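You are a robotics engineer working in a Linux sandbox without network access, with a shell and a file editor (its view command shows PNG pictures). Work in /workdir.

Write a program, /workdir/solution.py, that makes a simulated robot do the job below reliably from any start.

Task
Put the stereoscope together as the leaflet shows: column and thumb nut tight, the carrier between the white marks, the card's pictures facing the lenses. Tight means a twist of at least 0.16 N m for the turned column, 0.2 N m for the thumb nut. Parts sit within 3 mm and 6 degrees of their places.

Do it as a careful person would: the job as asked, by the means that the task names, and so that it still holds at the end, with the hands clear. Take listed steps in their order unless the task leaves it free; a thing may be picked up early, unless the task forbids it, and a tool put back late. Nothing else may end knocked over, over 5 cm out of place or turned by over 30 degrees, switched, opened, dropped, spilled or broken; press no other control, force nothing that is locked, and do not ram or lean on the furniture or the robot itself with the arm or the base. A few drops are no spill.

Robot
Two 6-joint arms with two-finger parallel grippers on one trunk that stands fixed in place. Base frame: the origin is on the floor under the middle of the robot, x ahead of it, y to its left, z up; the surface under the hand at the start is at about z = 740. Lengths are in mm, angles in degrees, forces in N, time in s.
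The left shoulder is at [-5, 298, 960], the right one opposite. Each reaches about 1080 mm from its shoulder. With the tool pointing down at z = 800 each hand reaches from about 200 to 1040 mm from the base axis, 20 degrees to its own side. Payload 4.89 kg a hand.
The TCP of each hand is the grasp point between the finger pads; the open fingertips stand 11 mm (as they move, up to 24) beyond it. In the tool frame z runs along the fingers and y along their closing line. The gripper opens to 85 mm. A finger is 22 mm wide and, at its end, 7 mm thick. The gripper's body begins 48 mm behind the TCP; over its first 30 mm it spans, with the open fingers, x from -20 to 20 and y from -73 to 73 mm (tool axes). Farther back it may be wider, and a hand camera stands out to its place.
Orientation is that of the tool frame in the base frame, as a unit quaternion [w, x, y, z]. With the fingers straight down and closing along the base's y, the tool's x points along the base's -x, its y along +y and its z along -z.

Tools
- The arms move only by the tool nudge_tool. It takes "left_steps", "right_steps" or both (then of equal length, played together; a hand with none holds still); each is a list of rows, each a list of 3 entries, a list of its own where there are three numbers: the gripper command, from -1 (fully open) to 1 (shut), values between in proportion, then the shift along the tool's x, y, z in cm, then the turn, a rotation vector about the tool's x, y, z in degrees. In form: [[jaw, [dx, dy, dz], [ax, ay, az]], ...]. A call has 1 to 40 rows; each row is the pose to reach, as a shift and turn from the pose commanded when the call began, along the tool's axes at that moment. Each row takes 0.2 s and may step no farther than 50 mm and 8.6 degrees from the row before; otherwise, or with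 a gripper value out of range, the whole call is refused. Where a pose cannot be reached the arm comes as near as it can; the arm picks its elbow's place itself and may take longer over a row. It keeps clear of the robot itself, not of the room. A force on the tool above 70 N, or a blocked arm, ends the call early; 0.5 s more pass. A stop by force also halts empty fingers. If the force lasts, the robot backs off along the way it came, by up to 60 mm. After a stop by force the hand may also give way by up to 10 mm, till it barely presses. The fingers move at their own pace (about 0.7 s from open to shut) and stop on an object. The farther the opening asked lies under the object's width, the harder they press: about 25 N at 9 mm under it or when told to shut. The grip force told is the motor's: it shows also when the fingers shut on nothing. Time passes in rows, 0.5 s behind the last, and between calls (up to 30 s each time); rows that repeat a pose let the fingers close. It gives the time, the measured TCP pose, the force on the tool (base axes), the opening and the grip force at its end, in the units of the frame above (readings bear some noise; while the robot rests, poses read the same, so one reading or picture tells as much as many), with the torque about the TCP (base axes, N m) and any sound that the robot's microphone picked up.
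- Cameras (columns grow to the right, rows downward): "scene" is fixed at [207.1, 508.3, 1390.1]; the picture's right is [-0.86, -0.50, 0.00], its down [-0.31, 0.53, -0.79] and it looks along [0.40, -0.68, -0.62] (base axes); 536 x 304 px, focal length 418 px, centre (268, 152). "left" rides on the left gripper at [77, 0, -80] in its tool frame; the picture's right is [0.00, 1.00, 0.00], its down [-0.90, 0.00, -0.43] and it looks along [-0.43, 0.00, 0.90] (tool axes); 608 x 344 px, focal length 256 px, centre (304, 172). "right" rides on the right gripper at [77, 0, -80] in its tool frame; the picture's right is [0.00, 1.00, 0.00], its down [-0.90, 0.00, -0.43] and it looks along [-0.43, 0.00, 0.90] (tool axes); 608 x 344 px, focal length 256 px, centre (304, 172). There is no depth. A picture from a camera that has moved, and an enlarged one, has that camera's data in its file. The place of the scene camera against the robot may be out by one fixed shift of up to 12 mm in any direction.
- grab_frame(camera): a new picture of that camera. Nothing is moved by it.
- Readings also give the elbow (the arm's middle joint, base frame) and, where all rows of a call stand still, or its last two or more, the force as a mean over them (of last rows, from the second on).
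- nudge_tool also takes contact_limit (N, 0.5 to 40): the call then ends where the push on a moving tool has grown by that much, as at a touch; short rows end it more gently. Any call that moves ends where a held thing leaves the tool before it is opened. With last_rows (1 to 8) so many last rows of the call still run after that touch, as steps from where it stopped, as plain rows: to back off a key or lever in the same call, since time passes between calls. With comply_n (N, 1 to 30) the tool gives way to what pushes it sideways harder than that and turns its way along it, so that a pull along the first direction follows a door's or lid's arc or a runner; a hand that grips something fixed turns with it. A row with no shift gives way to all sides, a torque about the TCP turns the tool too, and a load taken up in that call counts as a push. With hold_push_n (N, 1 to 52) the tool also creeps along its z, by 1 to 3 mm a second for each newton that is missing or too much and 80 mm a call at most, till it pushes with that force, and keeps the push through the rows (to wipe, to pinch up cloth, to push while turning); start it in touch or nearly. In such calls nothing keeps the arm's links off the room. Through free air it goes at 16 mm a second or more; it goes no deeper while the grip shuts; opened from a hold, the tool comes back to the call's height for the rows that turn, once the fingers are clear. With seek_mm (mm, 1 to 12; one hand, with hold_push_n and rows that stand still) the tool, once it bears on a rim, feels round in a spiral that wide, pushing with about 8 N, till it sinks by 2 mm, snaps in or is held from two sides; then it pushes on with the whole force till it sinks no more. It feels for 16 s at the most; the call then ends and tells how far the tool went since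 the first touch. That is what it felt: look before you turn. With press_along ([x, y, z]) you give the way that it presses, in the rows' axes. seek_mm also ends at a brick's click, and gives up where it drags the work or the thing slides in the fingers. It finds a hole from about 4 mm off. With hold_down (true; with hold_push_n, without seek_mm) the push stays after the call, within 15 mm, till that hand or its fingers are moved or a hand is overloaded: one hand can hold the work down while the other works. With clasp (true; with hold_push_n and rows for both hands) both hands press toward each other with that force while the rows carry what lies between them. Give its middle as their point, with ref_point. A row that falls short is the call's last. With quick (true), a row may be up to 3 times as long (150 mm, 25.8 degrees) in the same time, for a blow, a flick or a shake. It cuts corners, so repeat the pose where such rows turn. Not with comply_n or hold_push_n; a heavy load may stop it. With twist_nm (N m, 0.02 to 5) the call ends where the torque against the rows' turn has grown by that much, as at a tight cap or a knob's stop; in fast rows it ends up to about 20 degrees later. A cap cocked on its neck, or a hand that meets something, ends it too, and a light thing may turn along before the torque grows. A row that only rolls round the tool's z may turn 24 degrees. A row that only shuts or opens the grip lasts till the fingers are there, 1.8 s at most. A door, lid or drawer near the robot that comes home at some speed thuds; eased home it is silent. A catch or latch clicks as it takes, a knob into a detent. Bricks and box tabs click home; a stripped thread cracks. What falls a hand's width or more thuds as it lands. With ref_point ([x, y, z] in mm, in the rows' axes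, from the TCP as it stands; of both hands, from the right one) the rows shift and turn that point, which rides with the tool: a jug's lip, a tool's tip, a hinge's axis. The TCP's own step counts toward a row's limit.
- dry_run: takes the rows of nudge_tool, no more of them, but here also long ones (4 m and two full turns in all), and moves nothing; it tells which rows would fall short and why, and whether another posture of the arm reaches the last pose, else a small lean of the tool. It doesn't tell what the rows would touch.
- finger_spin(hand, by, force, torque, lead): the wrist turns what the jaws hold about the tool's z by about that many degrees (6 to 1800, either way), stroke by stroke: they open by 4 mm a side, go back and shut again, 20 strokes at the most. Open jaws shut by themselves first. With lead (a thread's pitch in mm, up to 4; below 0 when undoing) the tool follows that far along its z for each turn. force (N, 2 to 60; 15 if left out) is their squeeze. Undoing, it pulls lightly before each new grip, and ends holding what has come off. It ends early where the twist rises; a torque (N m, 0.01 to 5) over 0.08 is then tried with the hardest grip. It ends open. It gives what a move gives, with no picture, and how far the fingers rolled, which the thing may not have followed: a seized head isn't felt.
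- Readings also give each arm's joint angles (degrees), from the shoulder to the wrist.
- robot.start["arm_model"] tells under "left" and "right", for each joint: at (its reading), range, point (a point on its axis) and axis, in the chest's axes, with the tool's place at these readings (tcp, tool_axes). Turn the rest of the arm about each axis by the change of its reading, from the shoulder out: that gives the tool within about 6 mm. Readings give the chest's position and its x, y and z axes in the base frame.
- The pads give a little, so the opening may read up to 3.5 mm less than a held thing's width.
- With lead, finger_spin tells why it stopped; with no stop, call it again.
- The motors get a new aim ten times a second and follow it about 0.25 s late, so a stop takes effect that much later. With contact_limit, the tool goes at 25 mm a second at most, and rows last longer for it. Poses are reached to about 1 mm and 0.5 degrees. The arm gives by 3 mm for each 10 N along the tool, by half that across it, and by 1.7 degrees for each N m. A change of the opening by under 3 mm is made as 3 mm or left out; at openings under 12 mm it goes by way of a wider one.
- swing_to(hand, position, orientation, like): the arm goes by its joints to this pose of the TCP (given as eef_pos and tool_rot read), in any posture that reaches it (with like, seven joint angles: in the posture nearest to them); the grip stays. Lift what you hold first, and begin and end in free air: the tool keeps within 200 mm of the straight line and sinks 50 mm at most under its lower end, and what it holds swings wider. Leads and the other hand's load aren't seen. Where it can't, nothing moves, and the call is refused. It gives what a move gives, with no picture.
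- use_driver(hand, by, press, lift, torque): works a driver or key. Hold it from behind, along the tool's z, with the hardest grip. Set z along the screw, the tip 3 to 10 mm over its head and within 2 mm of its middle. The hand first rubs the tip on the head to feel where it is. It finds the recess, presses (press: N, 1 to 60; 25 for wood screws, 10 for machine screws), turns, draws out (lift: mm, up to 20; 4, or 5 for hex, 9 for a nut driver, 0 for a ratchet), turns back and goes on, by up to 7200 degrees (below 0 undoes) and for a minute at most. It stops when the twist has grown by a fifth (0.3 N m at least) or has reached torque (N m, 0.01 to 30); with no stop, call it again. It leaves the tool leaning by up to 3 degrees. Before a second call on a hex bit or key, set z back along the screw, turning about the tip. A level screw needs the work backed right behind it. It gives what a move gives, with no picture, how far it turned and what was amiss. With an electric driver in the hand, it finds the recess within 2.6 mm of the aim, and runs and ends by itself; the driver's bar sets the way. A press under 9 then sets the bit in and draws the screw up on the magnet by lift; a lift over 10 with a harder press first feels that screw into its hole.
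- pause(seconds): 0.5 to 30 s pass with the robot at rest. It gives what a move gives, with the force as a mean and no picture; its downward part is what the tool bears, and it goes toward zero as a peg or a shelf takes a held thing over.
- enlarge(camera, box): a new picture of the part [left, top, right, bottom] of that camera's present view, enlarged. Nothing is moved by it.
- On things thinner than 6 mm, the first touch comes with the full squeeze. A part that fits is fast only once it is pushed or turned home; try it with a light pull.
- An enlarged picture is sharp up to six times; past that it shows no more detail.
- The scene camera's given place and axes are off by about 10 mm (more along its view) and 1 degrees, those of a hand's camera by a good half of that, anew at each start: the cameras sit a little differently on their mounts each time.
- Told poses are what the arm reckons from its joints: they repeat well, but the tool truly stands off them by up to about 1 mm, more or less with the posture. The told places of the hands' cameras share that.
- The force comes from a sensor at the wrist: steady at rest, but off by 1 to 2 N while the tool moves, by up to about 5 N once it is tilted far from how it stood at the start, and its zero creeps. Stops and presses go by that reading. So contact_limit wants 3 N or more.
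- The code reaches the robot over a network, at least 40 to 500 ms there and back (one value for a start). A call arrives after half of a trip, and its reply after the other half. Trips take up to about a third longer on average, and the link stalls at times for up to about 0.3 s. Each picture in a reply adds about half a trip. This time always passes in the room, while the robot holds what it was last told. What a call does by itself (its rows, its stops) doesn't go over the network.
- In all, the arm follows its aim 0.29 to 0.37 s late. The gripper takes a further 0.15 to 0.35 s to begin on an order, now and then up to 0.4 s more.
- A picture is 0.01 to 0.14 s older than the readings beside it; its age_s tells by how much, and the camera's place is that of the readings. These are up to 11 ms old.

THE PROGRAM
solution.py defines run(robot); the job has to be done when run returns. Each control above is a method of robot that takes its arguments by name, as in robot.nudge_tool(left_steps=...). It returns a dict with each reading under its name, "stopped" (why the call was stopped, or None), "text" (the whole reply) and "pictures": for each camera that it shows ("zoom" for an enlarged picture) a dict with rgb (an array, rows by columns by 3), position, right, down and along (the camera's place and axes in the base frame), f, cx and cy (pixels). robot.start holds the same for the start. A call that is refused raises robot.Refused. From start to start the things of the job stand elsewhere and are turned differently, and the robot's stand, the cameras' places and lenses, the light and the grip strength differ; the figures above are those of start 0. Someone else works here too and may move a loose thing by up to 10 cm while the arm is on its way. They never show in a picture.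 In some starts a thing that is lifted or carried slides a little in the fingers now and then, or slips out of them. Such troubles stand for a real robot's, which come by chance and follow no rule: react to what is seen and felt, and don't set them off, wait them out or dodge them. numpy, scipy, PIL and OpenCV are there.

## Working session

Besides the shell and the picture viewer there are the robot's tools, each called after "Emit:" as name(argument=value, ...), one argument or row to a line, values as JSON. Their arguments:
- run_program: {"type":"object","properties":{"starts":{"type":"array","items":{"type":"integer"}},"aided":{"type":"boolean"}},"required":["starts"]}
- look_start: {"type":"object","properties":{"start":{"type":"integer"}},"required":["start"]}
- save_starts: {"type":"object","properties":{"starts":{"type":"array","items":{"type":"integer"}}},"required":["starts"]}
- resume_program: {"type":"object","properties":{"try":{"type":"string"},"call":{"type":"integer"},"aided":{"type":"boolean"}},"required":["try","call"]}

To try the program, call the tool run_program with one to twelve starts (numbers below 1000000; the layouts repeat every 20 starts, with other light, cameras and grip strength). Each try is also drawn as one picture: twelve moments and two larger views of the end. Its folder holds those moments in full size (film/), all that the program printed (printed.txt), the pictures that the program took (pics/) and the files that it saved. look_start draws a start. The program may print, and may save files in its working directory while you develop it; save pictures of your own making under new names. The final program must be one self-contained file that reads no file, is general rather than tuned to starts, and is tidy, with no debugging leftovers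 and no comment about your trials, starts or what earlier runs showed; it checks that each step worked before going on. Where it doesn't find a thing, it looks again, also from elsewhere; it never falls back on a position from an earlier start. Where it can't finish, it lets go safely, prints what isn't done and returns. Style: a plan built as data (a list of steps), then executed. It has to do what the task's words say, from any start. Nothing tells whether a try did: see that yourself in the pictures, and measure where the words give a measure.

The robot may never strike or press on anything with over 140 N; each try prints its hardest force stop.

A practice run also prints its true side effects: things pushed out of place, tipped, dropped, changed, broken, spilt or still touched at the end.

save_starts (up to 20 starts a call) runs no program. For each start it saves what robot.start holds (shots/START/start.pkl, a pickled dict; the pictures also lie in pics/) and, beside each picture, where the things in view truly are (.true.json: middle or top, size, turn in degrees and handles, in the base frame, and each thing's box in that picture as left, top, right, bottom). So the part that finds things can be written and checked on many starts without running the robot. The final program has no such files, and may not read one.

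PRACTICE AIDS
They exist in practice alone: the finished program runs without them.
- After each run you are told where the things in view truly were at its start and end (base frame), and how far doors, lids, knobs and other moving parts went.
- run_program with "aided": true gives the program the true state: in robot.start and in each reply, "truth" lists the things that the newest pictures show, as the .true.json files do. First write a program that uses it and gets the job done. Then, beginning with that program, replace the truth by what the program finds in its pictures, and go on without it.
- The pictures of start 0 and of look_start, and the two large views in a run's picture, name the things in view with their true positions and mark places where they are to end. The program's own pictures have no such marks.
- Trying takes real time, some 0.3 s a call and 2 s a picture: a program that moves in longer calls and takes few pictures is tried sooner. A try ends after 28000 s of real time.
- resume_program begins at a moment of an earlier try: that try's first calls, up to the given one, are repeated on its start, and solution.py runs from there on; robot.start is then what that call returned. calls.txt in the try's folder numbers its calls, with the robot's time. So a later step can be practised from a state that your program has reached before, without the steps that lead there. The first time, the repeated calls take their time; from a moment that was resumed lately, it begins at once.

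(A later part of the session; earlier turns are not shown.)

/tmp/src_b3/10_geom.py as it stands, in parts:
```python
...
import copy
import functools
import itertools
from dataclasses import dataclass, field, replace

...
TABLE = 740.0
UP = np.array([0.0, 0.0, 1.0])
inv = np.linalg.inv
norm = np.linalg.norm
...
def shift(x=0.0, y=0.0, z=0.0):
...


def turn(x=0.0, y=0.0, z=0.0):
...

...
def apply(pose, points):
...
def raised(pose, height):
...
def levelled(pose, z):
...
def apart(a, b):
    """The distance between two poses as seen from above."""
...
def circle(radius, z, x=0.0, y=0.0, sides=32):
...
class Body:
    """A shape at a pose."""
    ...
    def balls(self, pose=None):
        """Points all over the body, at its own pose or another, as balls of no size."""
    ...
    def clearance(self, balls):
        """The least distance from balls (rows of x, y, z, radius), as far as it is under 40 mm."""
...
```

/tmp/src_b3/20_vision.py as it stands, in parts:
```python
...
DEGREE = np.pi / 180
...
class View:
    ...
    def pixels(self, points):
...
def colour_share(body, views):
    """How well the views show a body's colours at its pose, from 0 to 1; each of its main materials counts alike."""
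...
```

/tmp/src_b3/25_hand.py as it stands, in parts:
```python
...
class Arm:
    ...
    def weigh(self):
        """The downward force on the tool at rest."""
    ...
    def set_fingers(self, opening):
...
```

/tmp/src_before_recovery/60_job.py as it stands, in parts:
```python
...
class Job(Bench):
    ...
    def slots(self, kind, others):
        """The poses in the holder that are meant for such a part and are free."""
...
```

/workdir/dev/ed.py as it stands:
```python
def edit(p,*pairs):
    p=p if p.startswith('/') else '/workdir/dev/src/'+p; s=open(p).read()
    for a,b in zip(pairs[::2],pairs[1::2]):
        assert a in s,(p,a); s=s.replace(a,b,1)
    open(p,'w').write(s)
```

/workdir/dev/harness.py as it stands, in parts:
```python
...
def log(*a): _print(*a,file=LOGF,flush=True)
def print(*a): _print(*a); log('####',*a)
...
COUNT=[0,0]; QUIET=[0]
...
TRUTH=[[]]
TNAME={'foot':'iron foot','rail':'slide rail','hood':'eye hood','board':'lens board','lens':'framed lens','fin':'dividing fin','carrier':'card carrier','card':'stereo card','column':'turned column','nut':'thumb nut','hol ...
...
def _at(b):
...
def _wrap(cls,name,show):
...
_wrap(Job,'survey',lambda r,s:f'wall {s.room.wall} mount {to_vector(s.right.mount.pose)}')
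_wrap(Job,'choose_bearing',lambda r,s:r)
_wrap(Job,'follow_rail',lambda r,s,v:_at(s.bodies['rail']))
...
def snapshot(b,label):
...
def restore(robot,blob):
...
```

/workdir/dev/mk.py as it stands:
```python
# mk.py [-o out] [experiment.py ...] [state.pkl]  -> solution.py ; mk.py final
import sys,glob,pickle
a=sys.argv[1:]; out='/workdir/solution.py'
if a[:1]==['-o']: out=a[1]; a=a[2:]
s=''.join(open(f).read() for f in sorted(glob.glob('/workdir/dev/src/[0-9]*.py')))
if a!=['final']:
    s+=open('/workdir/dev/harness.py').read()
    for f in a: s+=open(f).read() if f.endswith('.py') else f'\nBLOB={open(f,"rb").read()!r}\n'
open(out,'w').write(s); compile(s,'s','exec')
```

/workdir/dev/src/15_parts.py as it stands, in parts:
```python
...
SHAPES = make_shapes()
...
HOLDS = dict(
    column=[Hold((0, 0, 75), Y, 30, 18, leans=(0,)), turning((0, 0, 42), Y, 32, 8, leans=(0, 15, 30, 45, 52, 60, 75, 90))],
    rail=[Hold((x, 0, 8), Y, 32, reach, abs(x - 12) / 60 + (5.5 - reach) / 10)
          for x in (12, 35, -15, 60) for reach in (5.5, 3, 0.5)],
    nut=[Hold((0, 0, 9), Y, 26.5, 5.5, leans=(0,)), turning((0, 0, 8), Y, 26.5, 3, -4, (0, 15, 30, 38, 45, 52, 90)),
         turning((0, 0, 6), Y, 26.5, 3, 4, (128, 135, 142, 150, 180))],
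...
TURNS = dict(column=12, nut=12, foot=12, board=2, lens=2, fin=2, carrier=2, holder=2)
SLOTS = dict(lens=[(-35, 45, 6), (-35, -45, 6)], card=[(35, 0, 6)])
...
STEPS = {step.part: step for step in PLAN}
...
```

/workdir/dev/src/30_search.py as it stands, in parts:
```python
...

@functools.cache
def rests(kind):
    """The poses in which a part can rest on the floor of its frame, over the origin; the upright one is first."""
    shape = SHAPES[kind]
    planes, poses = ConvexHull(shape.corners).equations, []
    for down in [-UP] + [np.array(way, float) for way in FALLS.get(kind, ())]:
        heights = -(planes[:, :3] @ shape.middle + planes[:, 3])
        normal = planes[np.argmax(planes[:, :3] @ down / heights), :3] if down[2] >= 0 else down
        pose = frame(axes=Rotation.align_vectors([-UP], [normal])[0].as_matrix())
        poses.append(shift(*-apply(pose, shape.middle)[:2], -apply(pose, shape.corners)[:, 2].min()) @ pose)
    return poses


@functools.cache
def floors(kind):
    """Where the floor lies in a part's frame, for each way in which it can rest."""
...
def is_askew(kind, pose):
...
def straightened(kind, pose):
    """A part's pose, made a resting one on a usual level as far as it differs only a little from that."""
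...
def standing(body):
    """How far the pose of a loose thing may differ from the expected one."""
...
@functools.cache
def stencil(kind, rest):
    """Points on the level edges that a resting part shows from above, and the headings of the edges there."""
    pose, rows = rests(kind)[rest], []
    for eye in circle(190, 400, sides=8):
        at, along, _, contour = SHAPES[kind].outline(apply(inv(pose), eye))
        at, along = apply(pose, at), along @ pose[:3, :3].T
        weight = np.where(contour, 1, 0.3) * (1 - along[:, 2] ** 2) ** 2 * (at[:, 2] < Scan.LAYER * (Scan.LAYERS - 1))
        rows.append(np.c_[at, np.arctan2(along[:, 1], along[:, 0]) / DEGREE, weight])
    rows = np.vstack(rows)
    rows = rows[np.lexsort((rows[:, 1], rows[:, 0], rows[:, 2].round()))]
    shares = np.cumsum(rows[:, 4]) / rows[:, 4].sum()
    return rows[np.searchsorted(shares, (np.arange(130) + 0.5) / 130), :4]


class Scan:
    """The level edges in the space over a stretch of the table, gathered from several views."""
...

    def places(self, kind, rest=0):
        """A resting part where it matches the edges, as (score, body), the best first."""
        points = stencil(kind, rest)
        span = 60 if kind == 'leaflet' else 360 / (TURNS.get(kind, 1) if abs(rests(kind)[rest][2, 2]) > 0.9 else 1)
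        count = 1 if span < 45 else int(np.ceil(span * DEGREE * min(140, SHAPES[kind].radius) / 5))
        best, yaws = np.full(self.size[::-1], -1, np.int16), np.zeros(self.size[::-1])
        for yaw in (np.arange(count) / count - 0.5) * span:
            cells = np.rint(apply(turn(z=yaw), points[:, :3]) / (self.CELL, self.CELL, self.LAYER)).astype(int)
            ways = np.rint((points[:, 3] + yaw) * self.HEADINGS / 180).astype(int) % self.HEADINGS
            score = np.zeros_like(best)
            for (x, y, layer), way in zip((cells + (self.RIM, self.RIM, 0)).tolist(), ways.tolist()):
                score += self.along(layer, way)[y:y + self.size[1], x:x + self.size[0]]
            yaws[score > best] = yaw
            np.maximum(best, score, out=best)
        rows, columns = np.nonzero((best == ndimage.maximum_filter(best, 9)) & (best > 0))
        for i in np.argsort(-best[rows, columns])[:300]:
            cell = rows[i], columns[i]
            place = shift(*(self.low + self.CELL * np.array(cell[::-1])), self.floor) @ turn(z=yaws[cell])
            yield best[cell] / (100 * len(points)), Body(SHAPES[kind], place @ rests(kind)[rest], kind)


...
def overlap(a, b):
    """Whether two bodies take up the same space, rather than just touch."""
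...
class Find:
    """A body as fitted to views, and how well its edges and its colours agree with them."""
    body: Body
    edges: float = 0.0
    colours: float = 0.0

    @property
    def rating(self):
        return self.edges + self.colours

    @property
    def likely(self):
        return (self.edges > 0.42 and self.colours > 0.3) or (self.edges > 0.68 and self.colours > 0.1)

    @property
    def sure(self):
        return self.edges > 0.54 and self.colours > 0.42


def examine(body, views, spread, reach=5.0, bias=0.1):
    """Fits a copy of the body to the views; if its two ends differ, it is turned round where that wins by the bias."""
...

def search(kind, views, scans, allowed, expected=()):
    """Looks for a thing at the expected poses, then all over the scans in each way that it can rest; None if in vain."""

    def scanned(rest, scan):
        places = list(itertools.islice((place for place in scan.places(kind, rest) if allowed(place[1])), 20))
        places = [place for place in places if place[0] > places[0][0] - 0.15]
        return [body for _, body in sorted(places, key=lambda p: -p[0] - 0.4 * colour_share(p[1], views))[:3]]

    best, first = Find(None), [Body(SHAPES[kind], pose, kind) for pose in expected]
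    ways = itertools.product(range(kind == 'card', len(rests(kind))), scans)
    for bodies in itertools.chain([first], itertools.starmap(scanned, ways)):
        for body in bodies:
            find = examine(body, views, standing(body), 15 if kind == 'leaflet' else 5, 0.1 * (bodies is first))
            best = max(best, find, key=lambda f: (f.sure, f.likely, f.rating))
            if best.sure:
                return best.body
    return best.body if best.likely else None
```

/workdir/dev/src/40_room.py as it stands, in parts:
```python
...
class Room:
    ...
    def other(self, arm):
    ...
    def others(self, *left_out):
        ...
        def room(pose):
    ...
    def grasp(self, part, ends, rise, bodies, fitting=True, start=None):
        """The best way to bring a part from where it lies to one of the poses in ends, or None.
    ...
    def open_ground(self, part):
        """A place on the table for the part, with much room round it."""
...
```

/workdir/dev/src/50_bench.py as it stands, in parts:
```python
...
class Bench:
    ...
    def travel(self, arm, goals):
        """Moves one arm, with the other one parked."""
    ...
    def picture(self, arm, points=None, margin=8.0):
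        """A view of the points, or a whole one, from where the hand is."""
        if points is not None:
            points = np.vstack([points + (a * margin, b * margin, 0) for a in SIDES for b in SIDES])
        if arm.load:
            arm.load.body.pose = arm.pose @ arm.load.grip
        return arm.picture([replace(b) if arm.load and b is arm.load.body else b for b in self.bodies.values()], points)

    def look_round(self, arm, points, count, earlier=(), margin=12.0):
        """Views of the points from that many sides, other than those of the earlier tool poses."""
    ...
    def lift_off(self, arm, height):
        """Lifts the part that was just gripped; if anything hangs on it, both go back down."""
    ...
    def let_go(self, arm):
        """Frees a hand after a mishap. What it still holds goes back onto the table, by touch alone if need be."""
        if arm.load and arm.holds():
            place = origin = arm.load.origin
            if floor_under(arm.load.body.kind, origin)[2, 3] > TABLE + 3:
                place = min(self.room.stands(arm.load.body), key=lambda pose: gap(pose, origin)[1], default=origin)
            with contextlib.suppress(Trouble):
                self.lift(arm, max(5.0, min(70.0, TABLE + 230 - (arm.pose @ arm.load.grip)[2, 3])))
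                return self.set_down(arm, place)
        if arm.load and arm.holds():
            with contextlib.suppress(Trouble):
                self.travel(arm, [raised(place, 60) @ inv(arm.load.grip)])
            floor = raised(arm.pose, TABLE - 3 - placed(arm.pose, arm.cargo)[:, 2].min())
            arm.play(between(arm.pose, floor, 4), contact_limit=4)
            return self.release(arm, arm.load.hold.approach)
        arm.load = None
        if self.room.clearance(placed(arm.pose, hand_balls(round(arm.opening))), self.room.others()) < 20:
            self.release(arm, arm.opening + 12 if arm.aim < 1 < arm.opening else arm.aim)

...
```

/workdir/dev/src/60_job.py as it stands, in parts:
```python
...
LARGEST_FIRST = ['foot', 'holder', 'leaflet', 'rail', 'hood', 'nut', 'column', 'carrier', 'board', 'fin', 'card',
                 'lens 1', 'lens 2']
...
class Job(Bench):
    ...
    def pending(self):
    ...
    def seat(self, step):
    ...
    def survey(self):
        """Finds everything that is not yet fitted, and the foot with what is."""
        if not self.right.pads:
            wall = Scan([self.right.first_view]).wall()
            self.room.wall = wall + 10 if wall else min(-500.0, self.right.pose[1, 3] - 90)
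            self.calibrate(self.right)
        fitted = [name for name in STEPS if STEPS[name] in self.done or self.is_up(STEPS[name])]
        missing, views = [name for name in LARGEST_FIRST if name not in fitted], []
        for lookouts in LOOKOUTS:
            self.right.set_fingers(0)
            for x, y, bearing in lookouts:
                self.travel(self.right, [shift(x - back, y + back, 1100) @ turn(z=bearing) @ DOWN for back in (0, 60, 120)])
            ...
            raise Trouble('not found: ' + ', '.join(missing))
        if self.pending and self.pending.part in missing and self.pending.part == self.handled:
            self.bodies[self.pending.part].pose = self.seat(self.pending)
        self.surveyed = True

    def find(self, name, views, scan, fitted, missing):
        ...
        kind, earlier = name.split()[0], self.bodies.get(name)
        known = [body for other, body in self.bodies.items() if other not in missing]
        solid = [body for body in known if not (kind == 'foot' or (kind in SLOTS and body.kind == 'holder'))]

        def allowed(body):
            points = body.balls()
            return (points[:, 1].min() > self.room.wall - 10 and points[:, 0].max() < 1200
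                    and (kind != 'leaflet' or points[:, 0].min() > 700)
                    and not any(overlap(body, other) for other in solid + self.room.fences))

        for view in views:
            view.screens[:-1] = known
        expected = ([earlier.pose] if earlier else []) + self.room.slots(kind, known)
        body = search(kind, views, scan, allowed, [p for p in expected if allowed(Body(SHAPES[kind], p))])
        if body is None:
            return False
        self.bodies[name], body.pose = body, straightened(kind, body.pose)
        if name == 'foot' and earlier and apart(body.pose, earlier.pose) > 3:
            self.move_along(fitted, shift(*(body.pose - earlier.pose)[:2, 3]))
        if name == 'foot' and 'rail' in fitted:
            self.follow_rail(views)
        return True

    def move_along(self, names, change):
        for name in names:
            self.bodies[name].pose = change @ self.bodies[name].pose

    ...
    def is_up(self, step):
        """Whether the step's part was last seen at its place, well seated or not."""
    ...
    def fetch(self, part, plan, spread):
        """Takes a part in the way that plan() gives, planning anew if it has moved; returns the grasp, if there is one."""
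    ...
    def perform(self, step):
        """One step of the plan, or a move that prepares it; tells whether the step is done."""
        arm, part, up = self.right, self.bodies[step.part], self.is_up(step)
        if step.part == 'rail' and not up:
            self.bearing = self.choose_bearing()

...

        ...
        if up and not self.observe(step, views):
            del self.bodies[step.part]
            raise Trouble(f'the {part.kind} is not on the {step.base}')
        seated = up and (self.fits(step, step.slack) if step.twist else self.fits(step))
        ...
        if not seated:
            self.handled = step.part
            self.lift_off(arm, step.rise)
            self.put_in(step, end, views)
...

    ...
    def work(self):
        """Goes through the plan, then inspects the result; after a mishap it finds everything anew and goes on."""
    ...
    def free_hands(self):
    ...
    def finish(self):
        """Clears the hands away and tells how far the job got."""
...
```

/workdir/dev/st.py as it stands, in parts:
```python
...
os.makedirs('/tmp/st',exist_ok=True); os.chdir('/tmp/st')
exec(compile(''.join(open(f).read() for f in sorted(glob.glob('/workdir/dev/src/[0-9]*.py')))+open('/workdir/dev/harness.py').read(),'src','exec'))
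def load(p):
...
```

```bash
cd /workdir; cat > /tmp/p12.py <<'EOF'
exec(open('/workdir/dev/ed.py').read())
edit('10_geom.py','import functools\n','import functools\nimport heapq\n')
edit('30_search.py',
'''@functools.cache
def floors(kind):
''','''@functools.cache
def postures(kind):
    """A part's rests, followed by the poses that it takes when it is propped up at one side or another."""
    corners, poses = SHAPES[kind].corners, list(rests(kind))
    for rest, way in itertools.product(rests(kind), np.array([X, Y, np.negative(X), np.negative(Y)])):
        step = min(17.0, 22 / np.ptp(apply(rest, corners) @ way) / DEGREE)
        for tilt in np.arange(step, min(36.0, 4.5 * step), step):
            pose = turn(*np.cross(way, UP) * tilt) @ rest
            poses.append(raised(pose, -apply(pose, corners)[:, 2].min()))
    return poses


@functools.cache
def floors(kind):
''',
'''def stencil(kind, rest):
    """Points on the level edges that a resting part shows from above, and the headings of the edges there."""
    pose, rows = rests(kind)[rest], []
''','''def stencil(kind, posture):
    """Points on the level edges that a resting part shows from above, and the headings of the edges there."""
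    pose, rows = postures(kind)[posture], []
''',
'''    def places(self, kind, rest=0):
        """A resting part where it matches the edges, as (score, body), the best first."""
        points = stencil(kind, rest)
        span = 60 if kind == 'leaflet' else 360 / (TURNS.get(kind, 1) if abs(rests(kind)[rest][2, 2]) > 0.9 else 1)
''','''    def places(self, kind, posture=0):
        """A resting part where it matches the edges, as (score, body), the best first."""
        points, rest = stencil(kind, posture), postures(kind)[posture]
        span = 60 if kind == 'leaflet' else 360 / (TURNS.get(kind, 1) if abs(rest[2, 2]) > 0.999 else 1)
''',
'place @ rests(kind)[rest], kind)','place @ rest, kind)',
'''    @property
    def likely(self):''','''    @property
    def rank(self):
        return self.sure, self.likely, self.rating

    @property
    def likely(self):''')
s=open('/workdir/dev/src/30_search.py').read()
i=s.index('def search(kind')
s=s[:i]+'''def candidates(streams, views, allowed, count=3):
    """The most promising of the bodies that scans suggest."""
    places = heapq.merge(*streams, key=lambda place: -place[0])
    places = list(itertools.islice((place for place in places if allowed(place[1])), 7 * count))
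    places = [place for place in places if place[0] > places[0][0] - 0.15]
    yield from (body for _, body in sorted(places, key=lambda p: -p[0] - 0.4 * colour_share(p[1], views))[:count])


def best_find(bodies, views, bias=0.0, eager=True):
    """Examines bodies one by one; if eager, only until one is sure."""
    best = Find(None)
    for body in bodies:
        find = examine(body, views, standing(body), 15 if body.kind == 'leaflet' else 5, bias)
        best = max(best, find, key=lambda f: f.rank)
        if best.sure and eager:
            break
    return best


'''
open('/workdir/dev/src/30_search.py','w').write(s)
edit('60_job.py',
'''        known = [body for other, body in self.bodies.items() if other not in missing]
        solid = [body for body in known if not (kind == 'foot' or (kind in SLOTS and body.kind == 'holder'))]

        def allowed(body):
            points = body.balls()
            return (points[:, 1].min() > self.room.wall - 10 and points[:, 0].max() < 1200
                    and (kind != 'leaflet' or points[:, 0].min() > 700)
                    and not any(overlap(body, other) for other in solid + self.room.fences))

        for view in views:
            view.screens[:-1] = known
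        expected = ([earlier.pose] if earlier else []) + self.room.slots(kind, known)
        body = search(kind, views, scan, allowed, [p for p in expected if allowed(Body(SHAPES[kind], p))])
        if body is None:
            return False
        self.bodies[name], body.pose = body, straightened(kind, body.pose)
''','''        known = [body for other, body in self.bodies.items() if other not in missing]

        def allowed(body, penetrable=None):
            points = body.balls()
            solid = [other for other in known if kind != 'foot' and other.kind != penetrable] + self.room.fences
            return (points[:, 1].min() > self.room.wall - 10 and points[:, 0].max() < 1200
                    and (kind != 'leaflet' or points[:, 0].min() > 700)
                    and not any(overlap(body, other) for other in solid))

        for view in views:
            view.screens[:-1] = known
        poses = ([earlier.pose] if earlier else []) + self.room.slots(kind, known)
        expected = [Body(SHAPES[kind], pose, kind) for pose in poses]
        find = unmoved = best_find([body for body in expected if allowed(body, 'holder')], views, 0.1)
        if not find.sure:
            groups = [candidates([scan.places(kind, rest)], views, allowed)
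                      for rest in range(kind == 'card', len(rests(kind)))]
            find = max(find, best_find(itertools.chain(*groups), views), key=lambda f: f.rank)
        if earlier and kind in HOLDS and not (unmoved.likely and apart(find.body.pose, unmoved.body.pose) < 5):
            find = self.find_fallen(earlier, find, views, known, allowed)
        if not find.likely:
            return False
        body = self.bodies[name] = replace(find.body, pose=straightened(kind, find.body.pose))
''',
'''    def move_along(self, names, change):
''','''    def find_fallen(self, part, find, views, known, allowed):
        """Looks closely where a part was last, or now seems to be: it may lie on or against other things."""
        middle, kind = (find.body if find.sure else part).middle, part.kind
        if find.sure and self.room.clearance(find.body.balls() + (0, 0, 0, 0), known + self.room.fences) > 25:
            return find
        close = []
        with contextlib.suppress(Trouble):
            close = self.look_round(self.right, circle(part.shape.radius + 20, TABLE + 30, *middle[:2]), 4, margin=60)
        for view in close:
            view.screens[:-1] = known
        views = close + sorted(views, key=lambda view: norm(view.pixels(middle) - view.centre))[:4]
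        props = [body for body in self.bodies.values() if body is not part]
        tops = [body.pose[2, 3] + top for body in known if (top := dict(holder=16, rail=12).get(body.kind))]
        scans = [Scan(views, middle[:2] - 170, middle[:2] + 170, floor) for floor in [TABLE] + tops]
        streams = [scan.places(kind, posture) for scan in scans for posture in range(len(postures(kind)))]

        def borne(body):
            points = body.balls()
            rests_on_table = points[:, 2].min() < TABLE + 2 and not is_askew(kind, body.pose)
            return (rests_on_table or min(prop.clearance(points) for prop in props) < 6) and allowed(body)

        bodies = itertools.chain([find.body] if find.body else [], candidates(streams, views, borne, 10))
        return best_find(bodies, views, eager=False)

    def move_along(self, names, change):
''',
'''            del self.bodies[step.part]
            raise''','''            part.pose, self.handled = levelled(part.pose, TABLE), None
            raise''')
edit('60_job.py',"find.sure and self.room.clearance(find.body.balls() + (0, 0, 0, 0), known + self.room.fences) > 25:","find.sure and all(body.clearance(find.body.balls()) > 15 for body in known):")
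edit('50_bench.py','''        arm.load = None
        if self.room.clearance(''','''        if arm.load:
            arm.load.body.pose, arm.load = levelled(arm.pose @ arm.load.grip, TABLE), None
        if self.room.clearance(''')
EOF
python3 /tmp/p12.py; cat dev/e10.py; cat dev/events.py; cat dev/t7.py; ls runs/033_start60/*.pkl runs/033_start64/*.pkl
```

```text
def truthof(kind): return [(t['centre'],t['yaw'],t['tilt']) for t in TRUTH[0] if t['name']==TNAME[kind]]
def upright(b,name):
    step=STEPS[name]
    for i in range(6):
        try:
            if not b.surveyed: b.free_hands(); b.survey()
            part=b.bodies[name]; log('=====',name,'call',COUNT[1],_at(part)); snapshot(b,name)
            if part.pose[2,2]>.99 and i:
                b.look_at_part(part,Grasp(b.right,None,0,DOWN,part.pose,None,0),standing(part))
                if part.pose[2,2]>.99: print(name,'is upright',_at(part)); return
            b.restage(step)
        except Trouble as t: print(name,t); b.surveyed=False
    print(name,'FAILED',truthof(name.split()[0]))
def dropit(b,name,height,tilt):
    step=STEPS[name]; part=b.bodies[name]; arm=b.right
    ground=b.room.open_ground(part)
    g=b.fetch(part,lambda:b.room.grasp(part,[ground@turn(z=a) for a in (0,60,120)],30,b.room.others(part)),standing(part))
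    b.lift_off(arm,30)
    at=raised(g.end,height)@tilt@inv(arm.load.grip); b.travel(arm,[at]); arm.set_fingers(arm.load.hold.approach); arm.load=None; arm.weigh(); b.surveyed=False
    print('dropped',name,'over',g.end[:2,3],truthof(part.kind))
def run(robot):
    b=Job(robot); b.survey(); b.bearing=0
    for name,h,tilt in (('fin',120,turn(x=15)),('board',120,turn(y=12)),('lens 1',120,turn(y=6)),('nut',140,turn(y=50)),('carrier',120,turn(y=45))):
        try: dropit(b,name,h,tilt)
        except Trouble as t: print('drop',name,t); b.surveyed=False
        if name=='lens 1':
            b.survey(); name=min(('lens 1','lens 2'),key=lambda n:b.bodies[n].pose[2,2])
        upright(b,name)
        if not b.surveyed: b.free_hands(); b.survey()
    b.finish()
def drop(kind,rest,x,y,yaw,skip=0):
    def e(s,side):
        p=s.held[side]
        if p is not None and p.kind==kind and p.pose[2,3]>800 and (kind not in('nut','column') or kind not in s.turned):
            G2={}; exec(compile(''.join(open(f).read() for f in sorted(glob.glob('/workdir/dev/src/[123]*.py'))),'x','exec'),G2)
            s.held[side]=None; s.open[side]=0.; p.pose=shift(x,y,740)@turn(z=yaw)@G2['rests'](kind)[rest]
            for d in range(0,400,10):
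                for a in range(0,360,45):
                    p.pose=shift(x+d*np.cos(a*DEGREE),y+d*np.sin(a*DEGREE),740)@turn(z=yaw)@G2['rests'](kind)[rest]
                    if all(b is p or b.clearance(p.balls())>15 for b in s.bodies): print('FAKE drop',kind,p.middle.round(),'call',s.calls); return 'the held thing left the tool'
    return e
exec(open('/workdir/dev/tools.py').read())
import re
def runview(run,call):
    T=pickle.load(open(f'/workdir/runs/{run}/tcps.pkl','rb')); side,tool,op,mp,tab=T[call]; m=Mount(); m.pose,m.table=mp,tab
    f=sorted((f for f in glob.glob(f'/workdir/runs/{run}/pics/*.png') if '/000_' not in f),key=lambda f:int(f.rsplit('/',1)[1].split('_')[0]))[list(T).index(call)]
    v=View(loadpic(f[:-4]),tool[:3,3],m); v.screens=[Body(finger_shape(round(op)),v.tool)]; return v
def flip(b): return replace(b,pose=b.pose@shift(*b.shape.middle)@turn(x=180)@shift(*-b.shape.middle))
if __name__=='__main__':
  for run in ('023_start41','024_start42','025_start42','027_start47','028_start41'):
    try:
        st=pickle.load(open(glob.glob(f'/workdir/runs/{run}/state_*_nut.pkl')[0],'rb')); c0=st['count'][1]
    except IndexError: continue
    T=pickle.load(open(f'/workdir/runs/{run}/tcps.pkl','rb')); b=Body(SHAPES['nut'],st['bodies']['nut'][1],'nut')
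    for c in [c for c in T if c>c0][2:6]:
        v=runview(run,c); out=[]
        for q in (replace(b),flip(b)):
            e=locate(q,[v],STANDING,8); out.append((round(e,2),round(colour_share(q,[v]),2)))
        print(run,c,out)
  for s in SURVEYS[:10]:
    V,d=survey(s); b=truths(s).get('nut')
    if b: print(s,[round(locate(q,V,STANDING,5),2) for q in (replace(b),flip(b))])
runs/033_start60/state_023_column.pkl
runs/033_start60/state_044_column.pkl
runs/033_start60/state_072_column.pkl
runs/033_start60/state_115_rail.pkl
runs/033_start60/state_141_nut.pkl
runs/033_start60/state_162_nut.pkl
runs/033_start60/state_237_hood.pkl
runs/033_start60/state_265_board.pkl
runs/033_start60/state_294_lens1.pkl
runs/033_start60/state_320_lens2.pkl
runs/033_start60/state_347_fin.pkl
runs/033_start60/state_375_carrier.pkl
runs/033_start60/state_400_card.pkl
runs/033_start60/state_426_inspect.pkl
runs/033_start60/tcps.pkl
runs/033_start64/state_023_column.pkl
runs/033_start64/state_065_rail.pkl
runs/033_start64/state_090_nut.pkl
runs/033_start64/state_148_hood.pkl
runs/033_start64/state_175_board.pkl
runs/033_start64/state_204_lens1.pkl
runs/033_start64/state_230_lens2.pkl
runs/033_start64/state_256_fin.pkl
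runs/033_start64/state_274_trouble.pkl
runs/033_start64/state_291_fin.pkl
runs/033_start64/state_318_carrier.pkl
runs/033_start64/state_327_trouble.pkl
runs/033_start64/state_344_carrier.pkl
runs/033_start64/state_370_card.pkl
runs/033_start64/state_403_inspect.pkl
runs/033_start64/tcps.pkl
```

```bash
cd /workdir; cat > /tmp/p13.py <<'EOF'
exec(open('/workdir/dev/ed.py').read())
edit('60_job.py',
'''        poses = ([earlier.pose] if earlier else []) + self.room.slots(kind, known)
''','''        poses = ([earlier.pose] if earlier else []) + self.room.slots(kind, known)
        poses += [self.seat(STEPS[name])] if name == self.handled else []
''')
edit('/workdir/dev/harness.py',"_wrap(Job,'choose_bearing'","_wrap(Job,'find_fallen',lambda r,s,p,*a:f'{p.kind} e={r.edges:.2f} c={r.colours:.2f} '+(_at(r.body) if r.body else ''))\n_wrap(Job,'choose_bearing'")
EOF
python3 /tmp/p13.py
cat > dev/e11.py <<'EOF'

def truthof(kind): return [(t['centre'],t['yaw'],t['tilt']) for t in TRUTH[0] if t['name']==TNAME[kind]]
def dropat(b,name,where):
    part=b.bodies[name]; arm=b.right
    ground=b.room.open_ground(part)
    g=b.fetch(part,lambda:b.room.grasp(part,[ground@turn(z=a) for a in (0,60,120)],30,b.room.others(part)),standing(part))
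    b.lift_off(arm,68); b.handled=name
    b.travel(arm,[raised(where@turn(z=a),h)@inv(arm.load.grip) for h in (0,40,80) for a in (0,180,90,-90)]); arm.set_fingers(arm.load.hold.approach); arm.weigh(); arm.set_fingers(0)
    b.free_hands(); snapshot(b,'dropped'+name); b.handled=None
    log('===== dropped',name,'over',where[:3,3],'call',COUNT[1]); b.survey()
    print('dropped',name,truthof(part.kind),_at(b.bodies[name]))
def run(robot):
    b=restore(robot,BLOB); B=b.bodies
    for name,where in DROPS:
        try: dropat(b,name,where(B))
        except Trouble as t: print('drop',name,t); b.free_hands(); b.survey()
    try: b.work()
    finally: b.finish()
DROPS=[('lens 1',lambda B:B['holder'].pose@shift(-50,30,130)@turn(z=30)),
 ('lens 2',lambda B:B['rail'].pose@shift(0,-54,10)@turn(z=70)),
 ('fin',lambda B:B['rail'].pose@shift(55,9,60)@turn(z=40)),
 ('board',lambda B:B['carrier'].pose@shift(10,-30,90)@turn(z=60)),
 ('hood',lambda B:B['holder'].pose@shift(-62,-40,110)@turn(z=10))]
EOF
python3 dev/mk.py dev/e11.py runs/033_start60/state_237_hood.pkl; cat > /tmp/d2.py <<'EOF'
exec(open('/workdir/dev/st.py').read())
print({k:len(postures(k)) for k in HOLDS})
t=time.time()
for k in HOLDS:
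    for i in range(len(postures(k))): stencil(k,i)
    print(k,time.time()-t)
EOF
python3 /tmp/d2.py
```

```text
{'column': 20, 'rail': 52, 'nut': 27, 'hood': 44, 'board': 22, 'lens': 18, 'fin': 27, 'carrier': 26, 'card': 26}
column 0.3693065643310547
rail 1.4699311256408691
nut 1.6801905632019043
hood 2.3482556343078613
board 3.4610190391540527
lens 3.5731265544891357
fin 3.7878596782684326
carrier 4.589822769165039
card 4.760941028594971
```

Emit:
resume_program(
  try="033_start60",
  call=237,
  aided=true,
)

```text
start 60: the program crashed; ended at 696 s after 43 calls; force stops 0; side effects: none; picture: runs/034_start60/film.png
truly, at the start (base frame, mm): iron foot middle [546.0, -131.0, 759.0], turned -17.0 degrees; slide rail middle [773.0, -330.0, 751.0], turned 94.0 degrees; eye hood middle [465.0, 4.0, 771.0], turned -102.0 degrees; lens board middle [716.0, 164.0, 777.0], turned -14.0 degrees; framed lens middle [634.0, -351.0, 779.0], turned -4.0 degrees; framed lens middle [629.0, -441.0, 779.0], turned -4.0 degrees; dividing fin middle [509.0, 150.0, 770.0], turned 17.0 degrees; card carrier middle [732.0, -47.0, 769.0], turned 130.0 degrees; stereo card middle [702.0, -400.0, 790.0], turned -4.0 degrees; turned column middle [522.0, -286.0, 756.0], turned -145.0 degrees; thumb nut middle [561.0, -418.0, 747.0], turned -113.0 degrees; new wheel middle [555.0, 325.0, 764.0], turned -90.0 degrees; peg board middle [630.0, 325.0, 752.0], turned -90.0 degrees; corroded wheel middle [705.0, 325.0, 764.0], turned -90.0 degrees; slotted holder middle [667.0, -398.0, 748.0], turned -94.0 degrees
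truly, at the end (base frame, mm): iron foot middle [546.0, -131.0, 759.0], turned -18.0 degrees; slide rail middle [550.0, -122.0, 871.0], turned 68.0 degrees; eye hood middle [465.0, 4.0, 771.0], turned -102.0 degrees; lens board middle [716.0, 164.0, 777.0], turned -14.0 degrees; framed lens middle [593.0, -306.0, 743.0], turned 9.0 degrees; framed lens middle [629.0, -441.0, 779.0], turned -4.0 degrees; dividing fin middle [509.0, 150.0, 770.0], turned 17.0 degrees; card carrier middle [732.0, -47.0, 769.0], turned 130.0 degrees; stereo card middle [702.0, -400.0, 790.0], turned -4.0 degrees; turned column middle [546.0, -131.0, 825.0], turned -147.0 degrees; thumb nut middle [546.0, -131.0, 879.0], turned 49.0 degrees; slotted holder middle [667.0, -398.0, 748.0], turned -94.0 degrees; leaflet middle [966.0, -239.0, 873.0], turned -90.0 degrees; new wheel middle [555.0, 325.0, 764.0], turned -90.0 degrees
dropped lens 1 [([593.0, -306.0, 743.0], 9.0, 90), ([629.0, -441.0, 779.0], -4.0, 0)] at=[ 631.2 -441.5  746. ] yaw=-1.3 tilt=0.0 ERR=[ 2.2 -0.5  0. ] T-4/0
Traceback (most recent call last):
  File "solution.py", line 2270, in run
    try: dropat(b,name,where(B))
         ~~~~~~^^^^^^^^^^^^^^^^^
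  File "solution.py", line 2262, in dropat
    b.lift_off(arm,68); b.handled=name
    ~~~~~~~~~~^^^^^^^^
  File "solution.py", line 1625, in lift_off
    start, kind = arm.pose, arm.load.body.kind
                            ^^^^^^^^^^^^^
AttributeError: 'NoneType' object has no attribute 'body'
```

```bash
cd /workdir; awk '/===== dropped/,0' runs/034_start60/log.txt | cut -c1-200 | grep -v "call"
```

```text
  examine foot n=8 e=0.68 c=0.73 d=[ 0.9 -0.   0.4  0.   0.   0.5] at=[ 547.1 -130.7  740.4] yaw=-12.9 tilt=0.0 ERR=[1.2 0.2 0.4] T-18/0
  follow_rail: at=[ 547.3 -130.5  860. ] yaw=67.9 tilt=0.0 ERR=[1.1 0.7 0. ] T68/0 cpu=4.7
  examine holder n=8 e=0.65 c=0.68 d=[ 0.7  0.1  0.7 -0.1 -0.1  0.2] at=[ 667.8 -397.4  741.8] yaw=-3.4 tilt=0.2
  examine leaflet n=8 e=0.59 c=0.82 d=[ 1.6 -2.5 -0.1 -0.3 -0.1  0. ] at=[ 872.2 -242.   739.9] yaw=-0.3 tilt=0.3
  examine hood n=8 e=0.70 c=0.71 d=[-0.3  0.8  0.8 -0.   0.   0.1] at=[466.2   4.2 741.2] yaw=-102.0 tilt=0.1 ERR=[1.2 0.2 0.9] T-102/0
  examine carrier n=8 e=0.57 c=0.60 d=[ 0.3  0.5  0.1 -0.   0.  -0.2] at=[733.1 -46.6 739.9] yaw=-50.5 tilt=0.1 ERR=[ 1.2  0.4 -0.1] T130/0
  examine board n=8 e=0.61 c=0.61 d=[ 0.3 -0.1  0.9 -0.  -0.2  0. ] at=[716.5 164.7 741. ] yaw=-14.1 tilt=0.4 ERR=[0.2 0.8 1. ] T-14/0
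  examine fin n=8 e=0.60 c=0.60 d=[-0.  -0.5  0.5  0.1 -0.  -0.2] at=[509.1 150.1 740.6] yaw=18.6 tilt=0.2 ERR=[ 0.1 -0.   0.6] T17/0
  examine card n=8 e=0.82 c=0.74 facing=2.46 d=[ 0.2 -0.   0.3  0.3  0.2  0.3] at=[ 700.9 -399.9  747. ] yaw=-3.5 tilt=1.9 ERR=[0.3 0.1 1.4] T-4/0
  examine lens n=8 e=0.09 c=0.19 d=[ 1.1 -1.5 -0.  -0.2 -0.1  0.6] at=[ 620.5 -364.9  740. ] yaw=26.7 tilt=0.2 ERR=[ 27.4 -58.9  30. ] T9/90
  examine lens n=8 e=0.25 c=0.27 d=[-1.9 -0.3  0.3 -0.3 -1.   0.6] at=[ 633.6 -350.6  746.3] yaw=-2.8 tilt=1.0 ERR=[ 40.1 -44.4  36.3] T9/90
  examine lens n=8 e=0.61 c=0.74 d=[ 1.1 -1.2 -0.7 -1.3 -1.1  2.1] at=[ 631.2 -441.5  745.3] yaw=-1.3 tilt=1.7 ERR=[ 1.7  0.3 -0.8] T-4/0
  examine lens n=8 e=0.25 c=0.27 d=[-1.9 -0.3  0.3 -0.3 -1.   0.6] at=[ 633.6 -350.6  746.3] yaw=-2.8 tilt=1.0 ERR=[ 40.1 -44.4  36.3] T9/90
  examine lens n=8 e=0.28 c=0.32 d=[-3.3  0.6  0.4  2.4  0.9  3.7] at=[ 572.7 -295.4  740.4] yaw=3.8 tilt=2.5 ERR=[-19.7   9.3  30.4] T9/90
  examine lens n=8 e=0.31 c=0.27 d=[ 0.5 -0.5 -0.2  0.6 -1.5  2.9] at=[ 618.5 -317.5  739.8] yaw=2.9 tilt=1.6 ERR=[ 24.7 -11.8  29.8] T9/90
  examine lens n=8 e=0.31 c=0.07 d=[ 1.7 -2.4  0.3 -0.7 -2.7 -1.6] at=[ 874.7 -379.4  740.3] yaw=-1.6 tilt=2.8 ERR=[244.1  62.1  -5.7] T-4/0
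  examine lens n=8 e=0.79 c=0.49 d=[-0.1  0.2  1.9  1.1 -1.5  0.4] at=[ 596.9 -338.9  743.1] yaw=109.2 tilt=88.5 ERR=[ 1.3 -0.   1. ] T9/90
  examine lens n=8 e=0.78 c=0.58 d=[-0.5  1.  -0.2  0.4  0.5 -0.4] at=[ 595.9 -339.2  743.6] yaw=96.6 tilt=89.0 ERR=[ 0.5 -0.3  1.1] T9/90
  examine lens n=8 e=0.78 c=0.58 d=[-0.6  2.8 -1.1  1.5 -0.8 -0.3] at=[ 595.9 -339.2  743.6] yaw=75.8 tilt=89.2 ERR=[ 0.5 -0.3  1. ] T9/90
  examine lens n=8 e=0.77 c=0.58 d=[ 3.5  3.1 -1.   1.5 -0.6 13.6] at=[ 595.9 -339.2  743.6] yaw=18.1 tilt=89.2 ERR=[ 0.4 -0.3  1.1] T9/90
  examine lens n=8 e=0.70 c=0.59 d=[ 14.5   2.6   0.9   0.9 -13.4   4.2] at=[ 596.  -339.2  748.1] yaw=-133.2 tilt=93.6 ERR=[ 0.5 -0.4  3. ] T9/90
  find_fallen: lens e=0.78 c=0.58 at=[ 595.9 -339.2  743.6] yaw=96.6 tilt=89.0 ERR=[ 0.5 -0.3  1.1] T9/90 cpu=5.1
  survey: wall -578.0 mount [-4.94 -6.14 -1.6  -0.13 -0.58 -0.37] cpu=19.4
#### dropped lens 1 [([593.0, -306.0, 743.0], 9.0, 90), ([629.0, -441.0, 779.0], -4.0, 0)] at=[ 631.2 -441.5  746. ] yaw=-1.3 tilt=0.0 ERR=[ 2.2 -0.5  0. ] T-4/0
```

```bash
cd /workdir; cat > /tmp/p14.py <<'EOF'
exec(open('/workdir/dev/ed.py').read())
edit('60_job.py',
'''        missing, views = [name for name in LARGEST_FIRST if name not in fitted], []
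''','''        missing = sorted((name for name in LARGEST_FIRST if name not in fitted), key=lambda name: name == self.handled)
        views = []
''',
'''        if self.pending and self.pending.part in missing and self.pending.part == self.handled:
            self.bodies[self.pending.part].pose = self.seat(self.pending)
''','''        if self.handled in missing and apart(self.bodies[self.handled].pose, self.seat(STEPS[self.handled])) < 60:
            self.bodies[self.handled].pose = self.seat(STEPS[self.handled])
''',
'''        arm, part, up = self.right, self.bodies[step.part], self.is_up(step)
''','''        arm, part, up, self.handled = self.right, self.bodies[step.part], self.is_up(step), step.part
''',
'''            self.handled = step.part
''','')
edit('/workdir/dev/e11.py',"; b.handled=None","","('lens 1',lambda B:B['holder'].pose@shift(-50,30,130)@turn(z=30))","('lens 1',lambda B:B['holder'].pose@shift(-46,40,90)@turn(z=30))")
EOF
python3 /tmp/p14.py; python3 dev/mk.py dev/e11.py runs/033_start60/state_237_hood.pkl
```

```text
(no output)
```

Emit:
resume_program(
  try="033_start60",
  call=237,
  aided=true,
)

```text
start 60: the program ran to its end; ended at 3113 s after 707 calls; force stops 0; side effects: none; picture: runs/035_start60/film.png
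truly, at the start (base frame, mm): iron foot middle [546.0, -131.0, 759.0], turned -17.0 degrees; slide rail middle [773.0, -330.0, 751.0], turned 94.0 degrees; eye hood middle [465.0, 4.0, 771.0], turned -102.0 degrees; lens board middle [716.0, 164.0, 777.0], turned -14.0 degrees; framed lens middle [634.0, -351.0, 779.0], turned -4.0 degrees; framed lens middle [629.0, -441.0, 779.0], turned -4.0 degrees; dividing fin middle [509.0, 150.0, 770.0], turned 17.0 degrees; card carrier middle [732.0, -47.0, 769.0], turned 130.0 degrees; stereo card middle [702.0, -400.0, 790.0], turned -4.0 degrees; turned column middle [522.0, -286.0, 756.0], turned -145.0 degrees; thumb nut middle [561.0, -418.0, 747.0], turned -113.0 degrees; new wheel middle [555.0, 325.0, 764.0], turned -90.0 degrees; peg board middle [630.0, 325.0, 752.0], turned -90.0 degrees; corroded wheel middle [705.0, 325.0, 764.0], turned -90.0 degrees; slotted holder middle [667.0, -398.0, 748.0], turned -94.0 degrees
truly, at the end (base frame, mm): iron foot middle [546.0, -131.0, 759.0], turned -18.0 degrees; slide rail middle [550.0, -122.0, 871.0], turned 68.0 degrees; eye hood middle [522.0, -435.0, 763.0], turned -11.0 degrees; lens board middle [743.0, -86.0, 794.0], turned 179.0 degrees; framed lens middle [623.0, -354.0, 789.0], turned 27.0 degrees; framed lens middle [641.0, -113.0, 743.0], turned 170.0 degrees; dividing fin middle [637.0, -78.0, 749.0], turned 125.0 degrees; card carrier middle [738.0, -43.0, 769.0], turned 128.0 degrees; stereo card middle [702.0, -400.0, 790.0], turned -4.0 degrees; turned column middle [546.0, -131.0, 825.0], turned -147.0 degrees; thumb nut middle [546.0, -131.0, 879.0], turned 49.0 degrees; new wheel middle [555.0, 325.0, 764.0], turned -90.0 degrees; escape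 wheel middle [601.0, 537.0, 805.0], turned -90.0 degrees; dial bridge middle [610.0, 590.0, 830.0], turned -90.0 degrees
dropped lens 1 [([623.0, -354.0, 789.0], 27.0, 0), ([629.0, -441.0, 779.0], -4.0, 0)] at=[ 626.1 -353.7  740. ] yaw=30.1 tilt=0.0 ERR=[  3.1   0.3 -16. ] T27/0
dropped lens 2 [([623.0, -354.0, 789.0], 27.0, 0), ([641.0, -113.0, 743.0], -113.0, 90)] at=[ 637.2 -145.8  743. ] yaw=84.0 tilt=90.0 ERR=[-0.3 -0.   0. ] T-113/90
dropped fin [([560.0, -76.0, 902.0], 108.0, 0)] at=[716.4 165.9 740. ] yaw=75.3 tilt=0.0 ERR=[ 156.4  241.9 -132. ] T108/0
dropped board [([742.0, -86.0, 794.0], 179.0, 21)] at=[ 711.5 -384.8  740. ] yaw=-3.3 tilt=0.0 ERR=[ -30.5 -298.8  -17. ] T179/21
dropped hood [([522.0, -435.0, 763.0], -11.0, 90)] at=[ 553.7 -432.1  763.5] yaw=0.8 tilt=90.0 ERR=[0.9 2.3 0.5] T-11/90
hood: the fingertips met nothing to slide
hood: the fingertips met nothing to slide
hood: the fingertips met nothing to slide
hood: the fingertips met nothing to slide
hood: the fingertips met nothing to slide
hood: the fingertips met nothing to slide
hood: the fingertips met nothing to slide
hood: the fingertips met nothing to slide
hood: the fingertips met nothing to slide
hood: the fingertips met nothing to slide
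Not done: hood, board, lens 1, lens 2, fin, carrier, card
```

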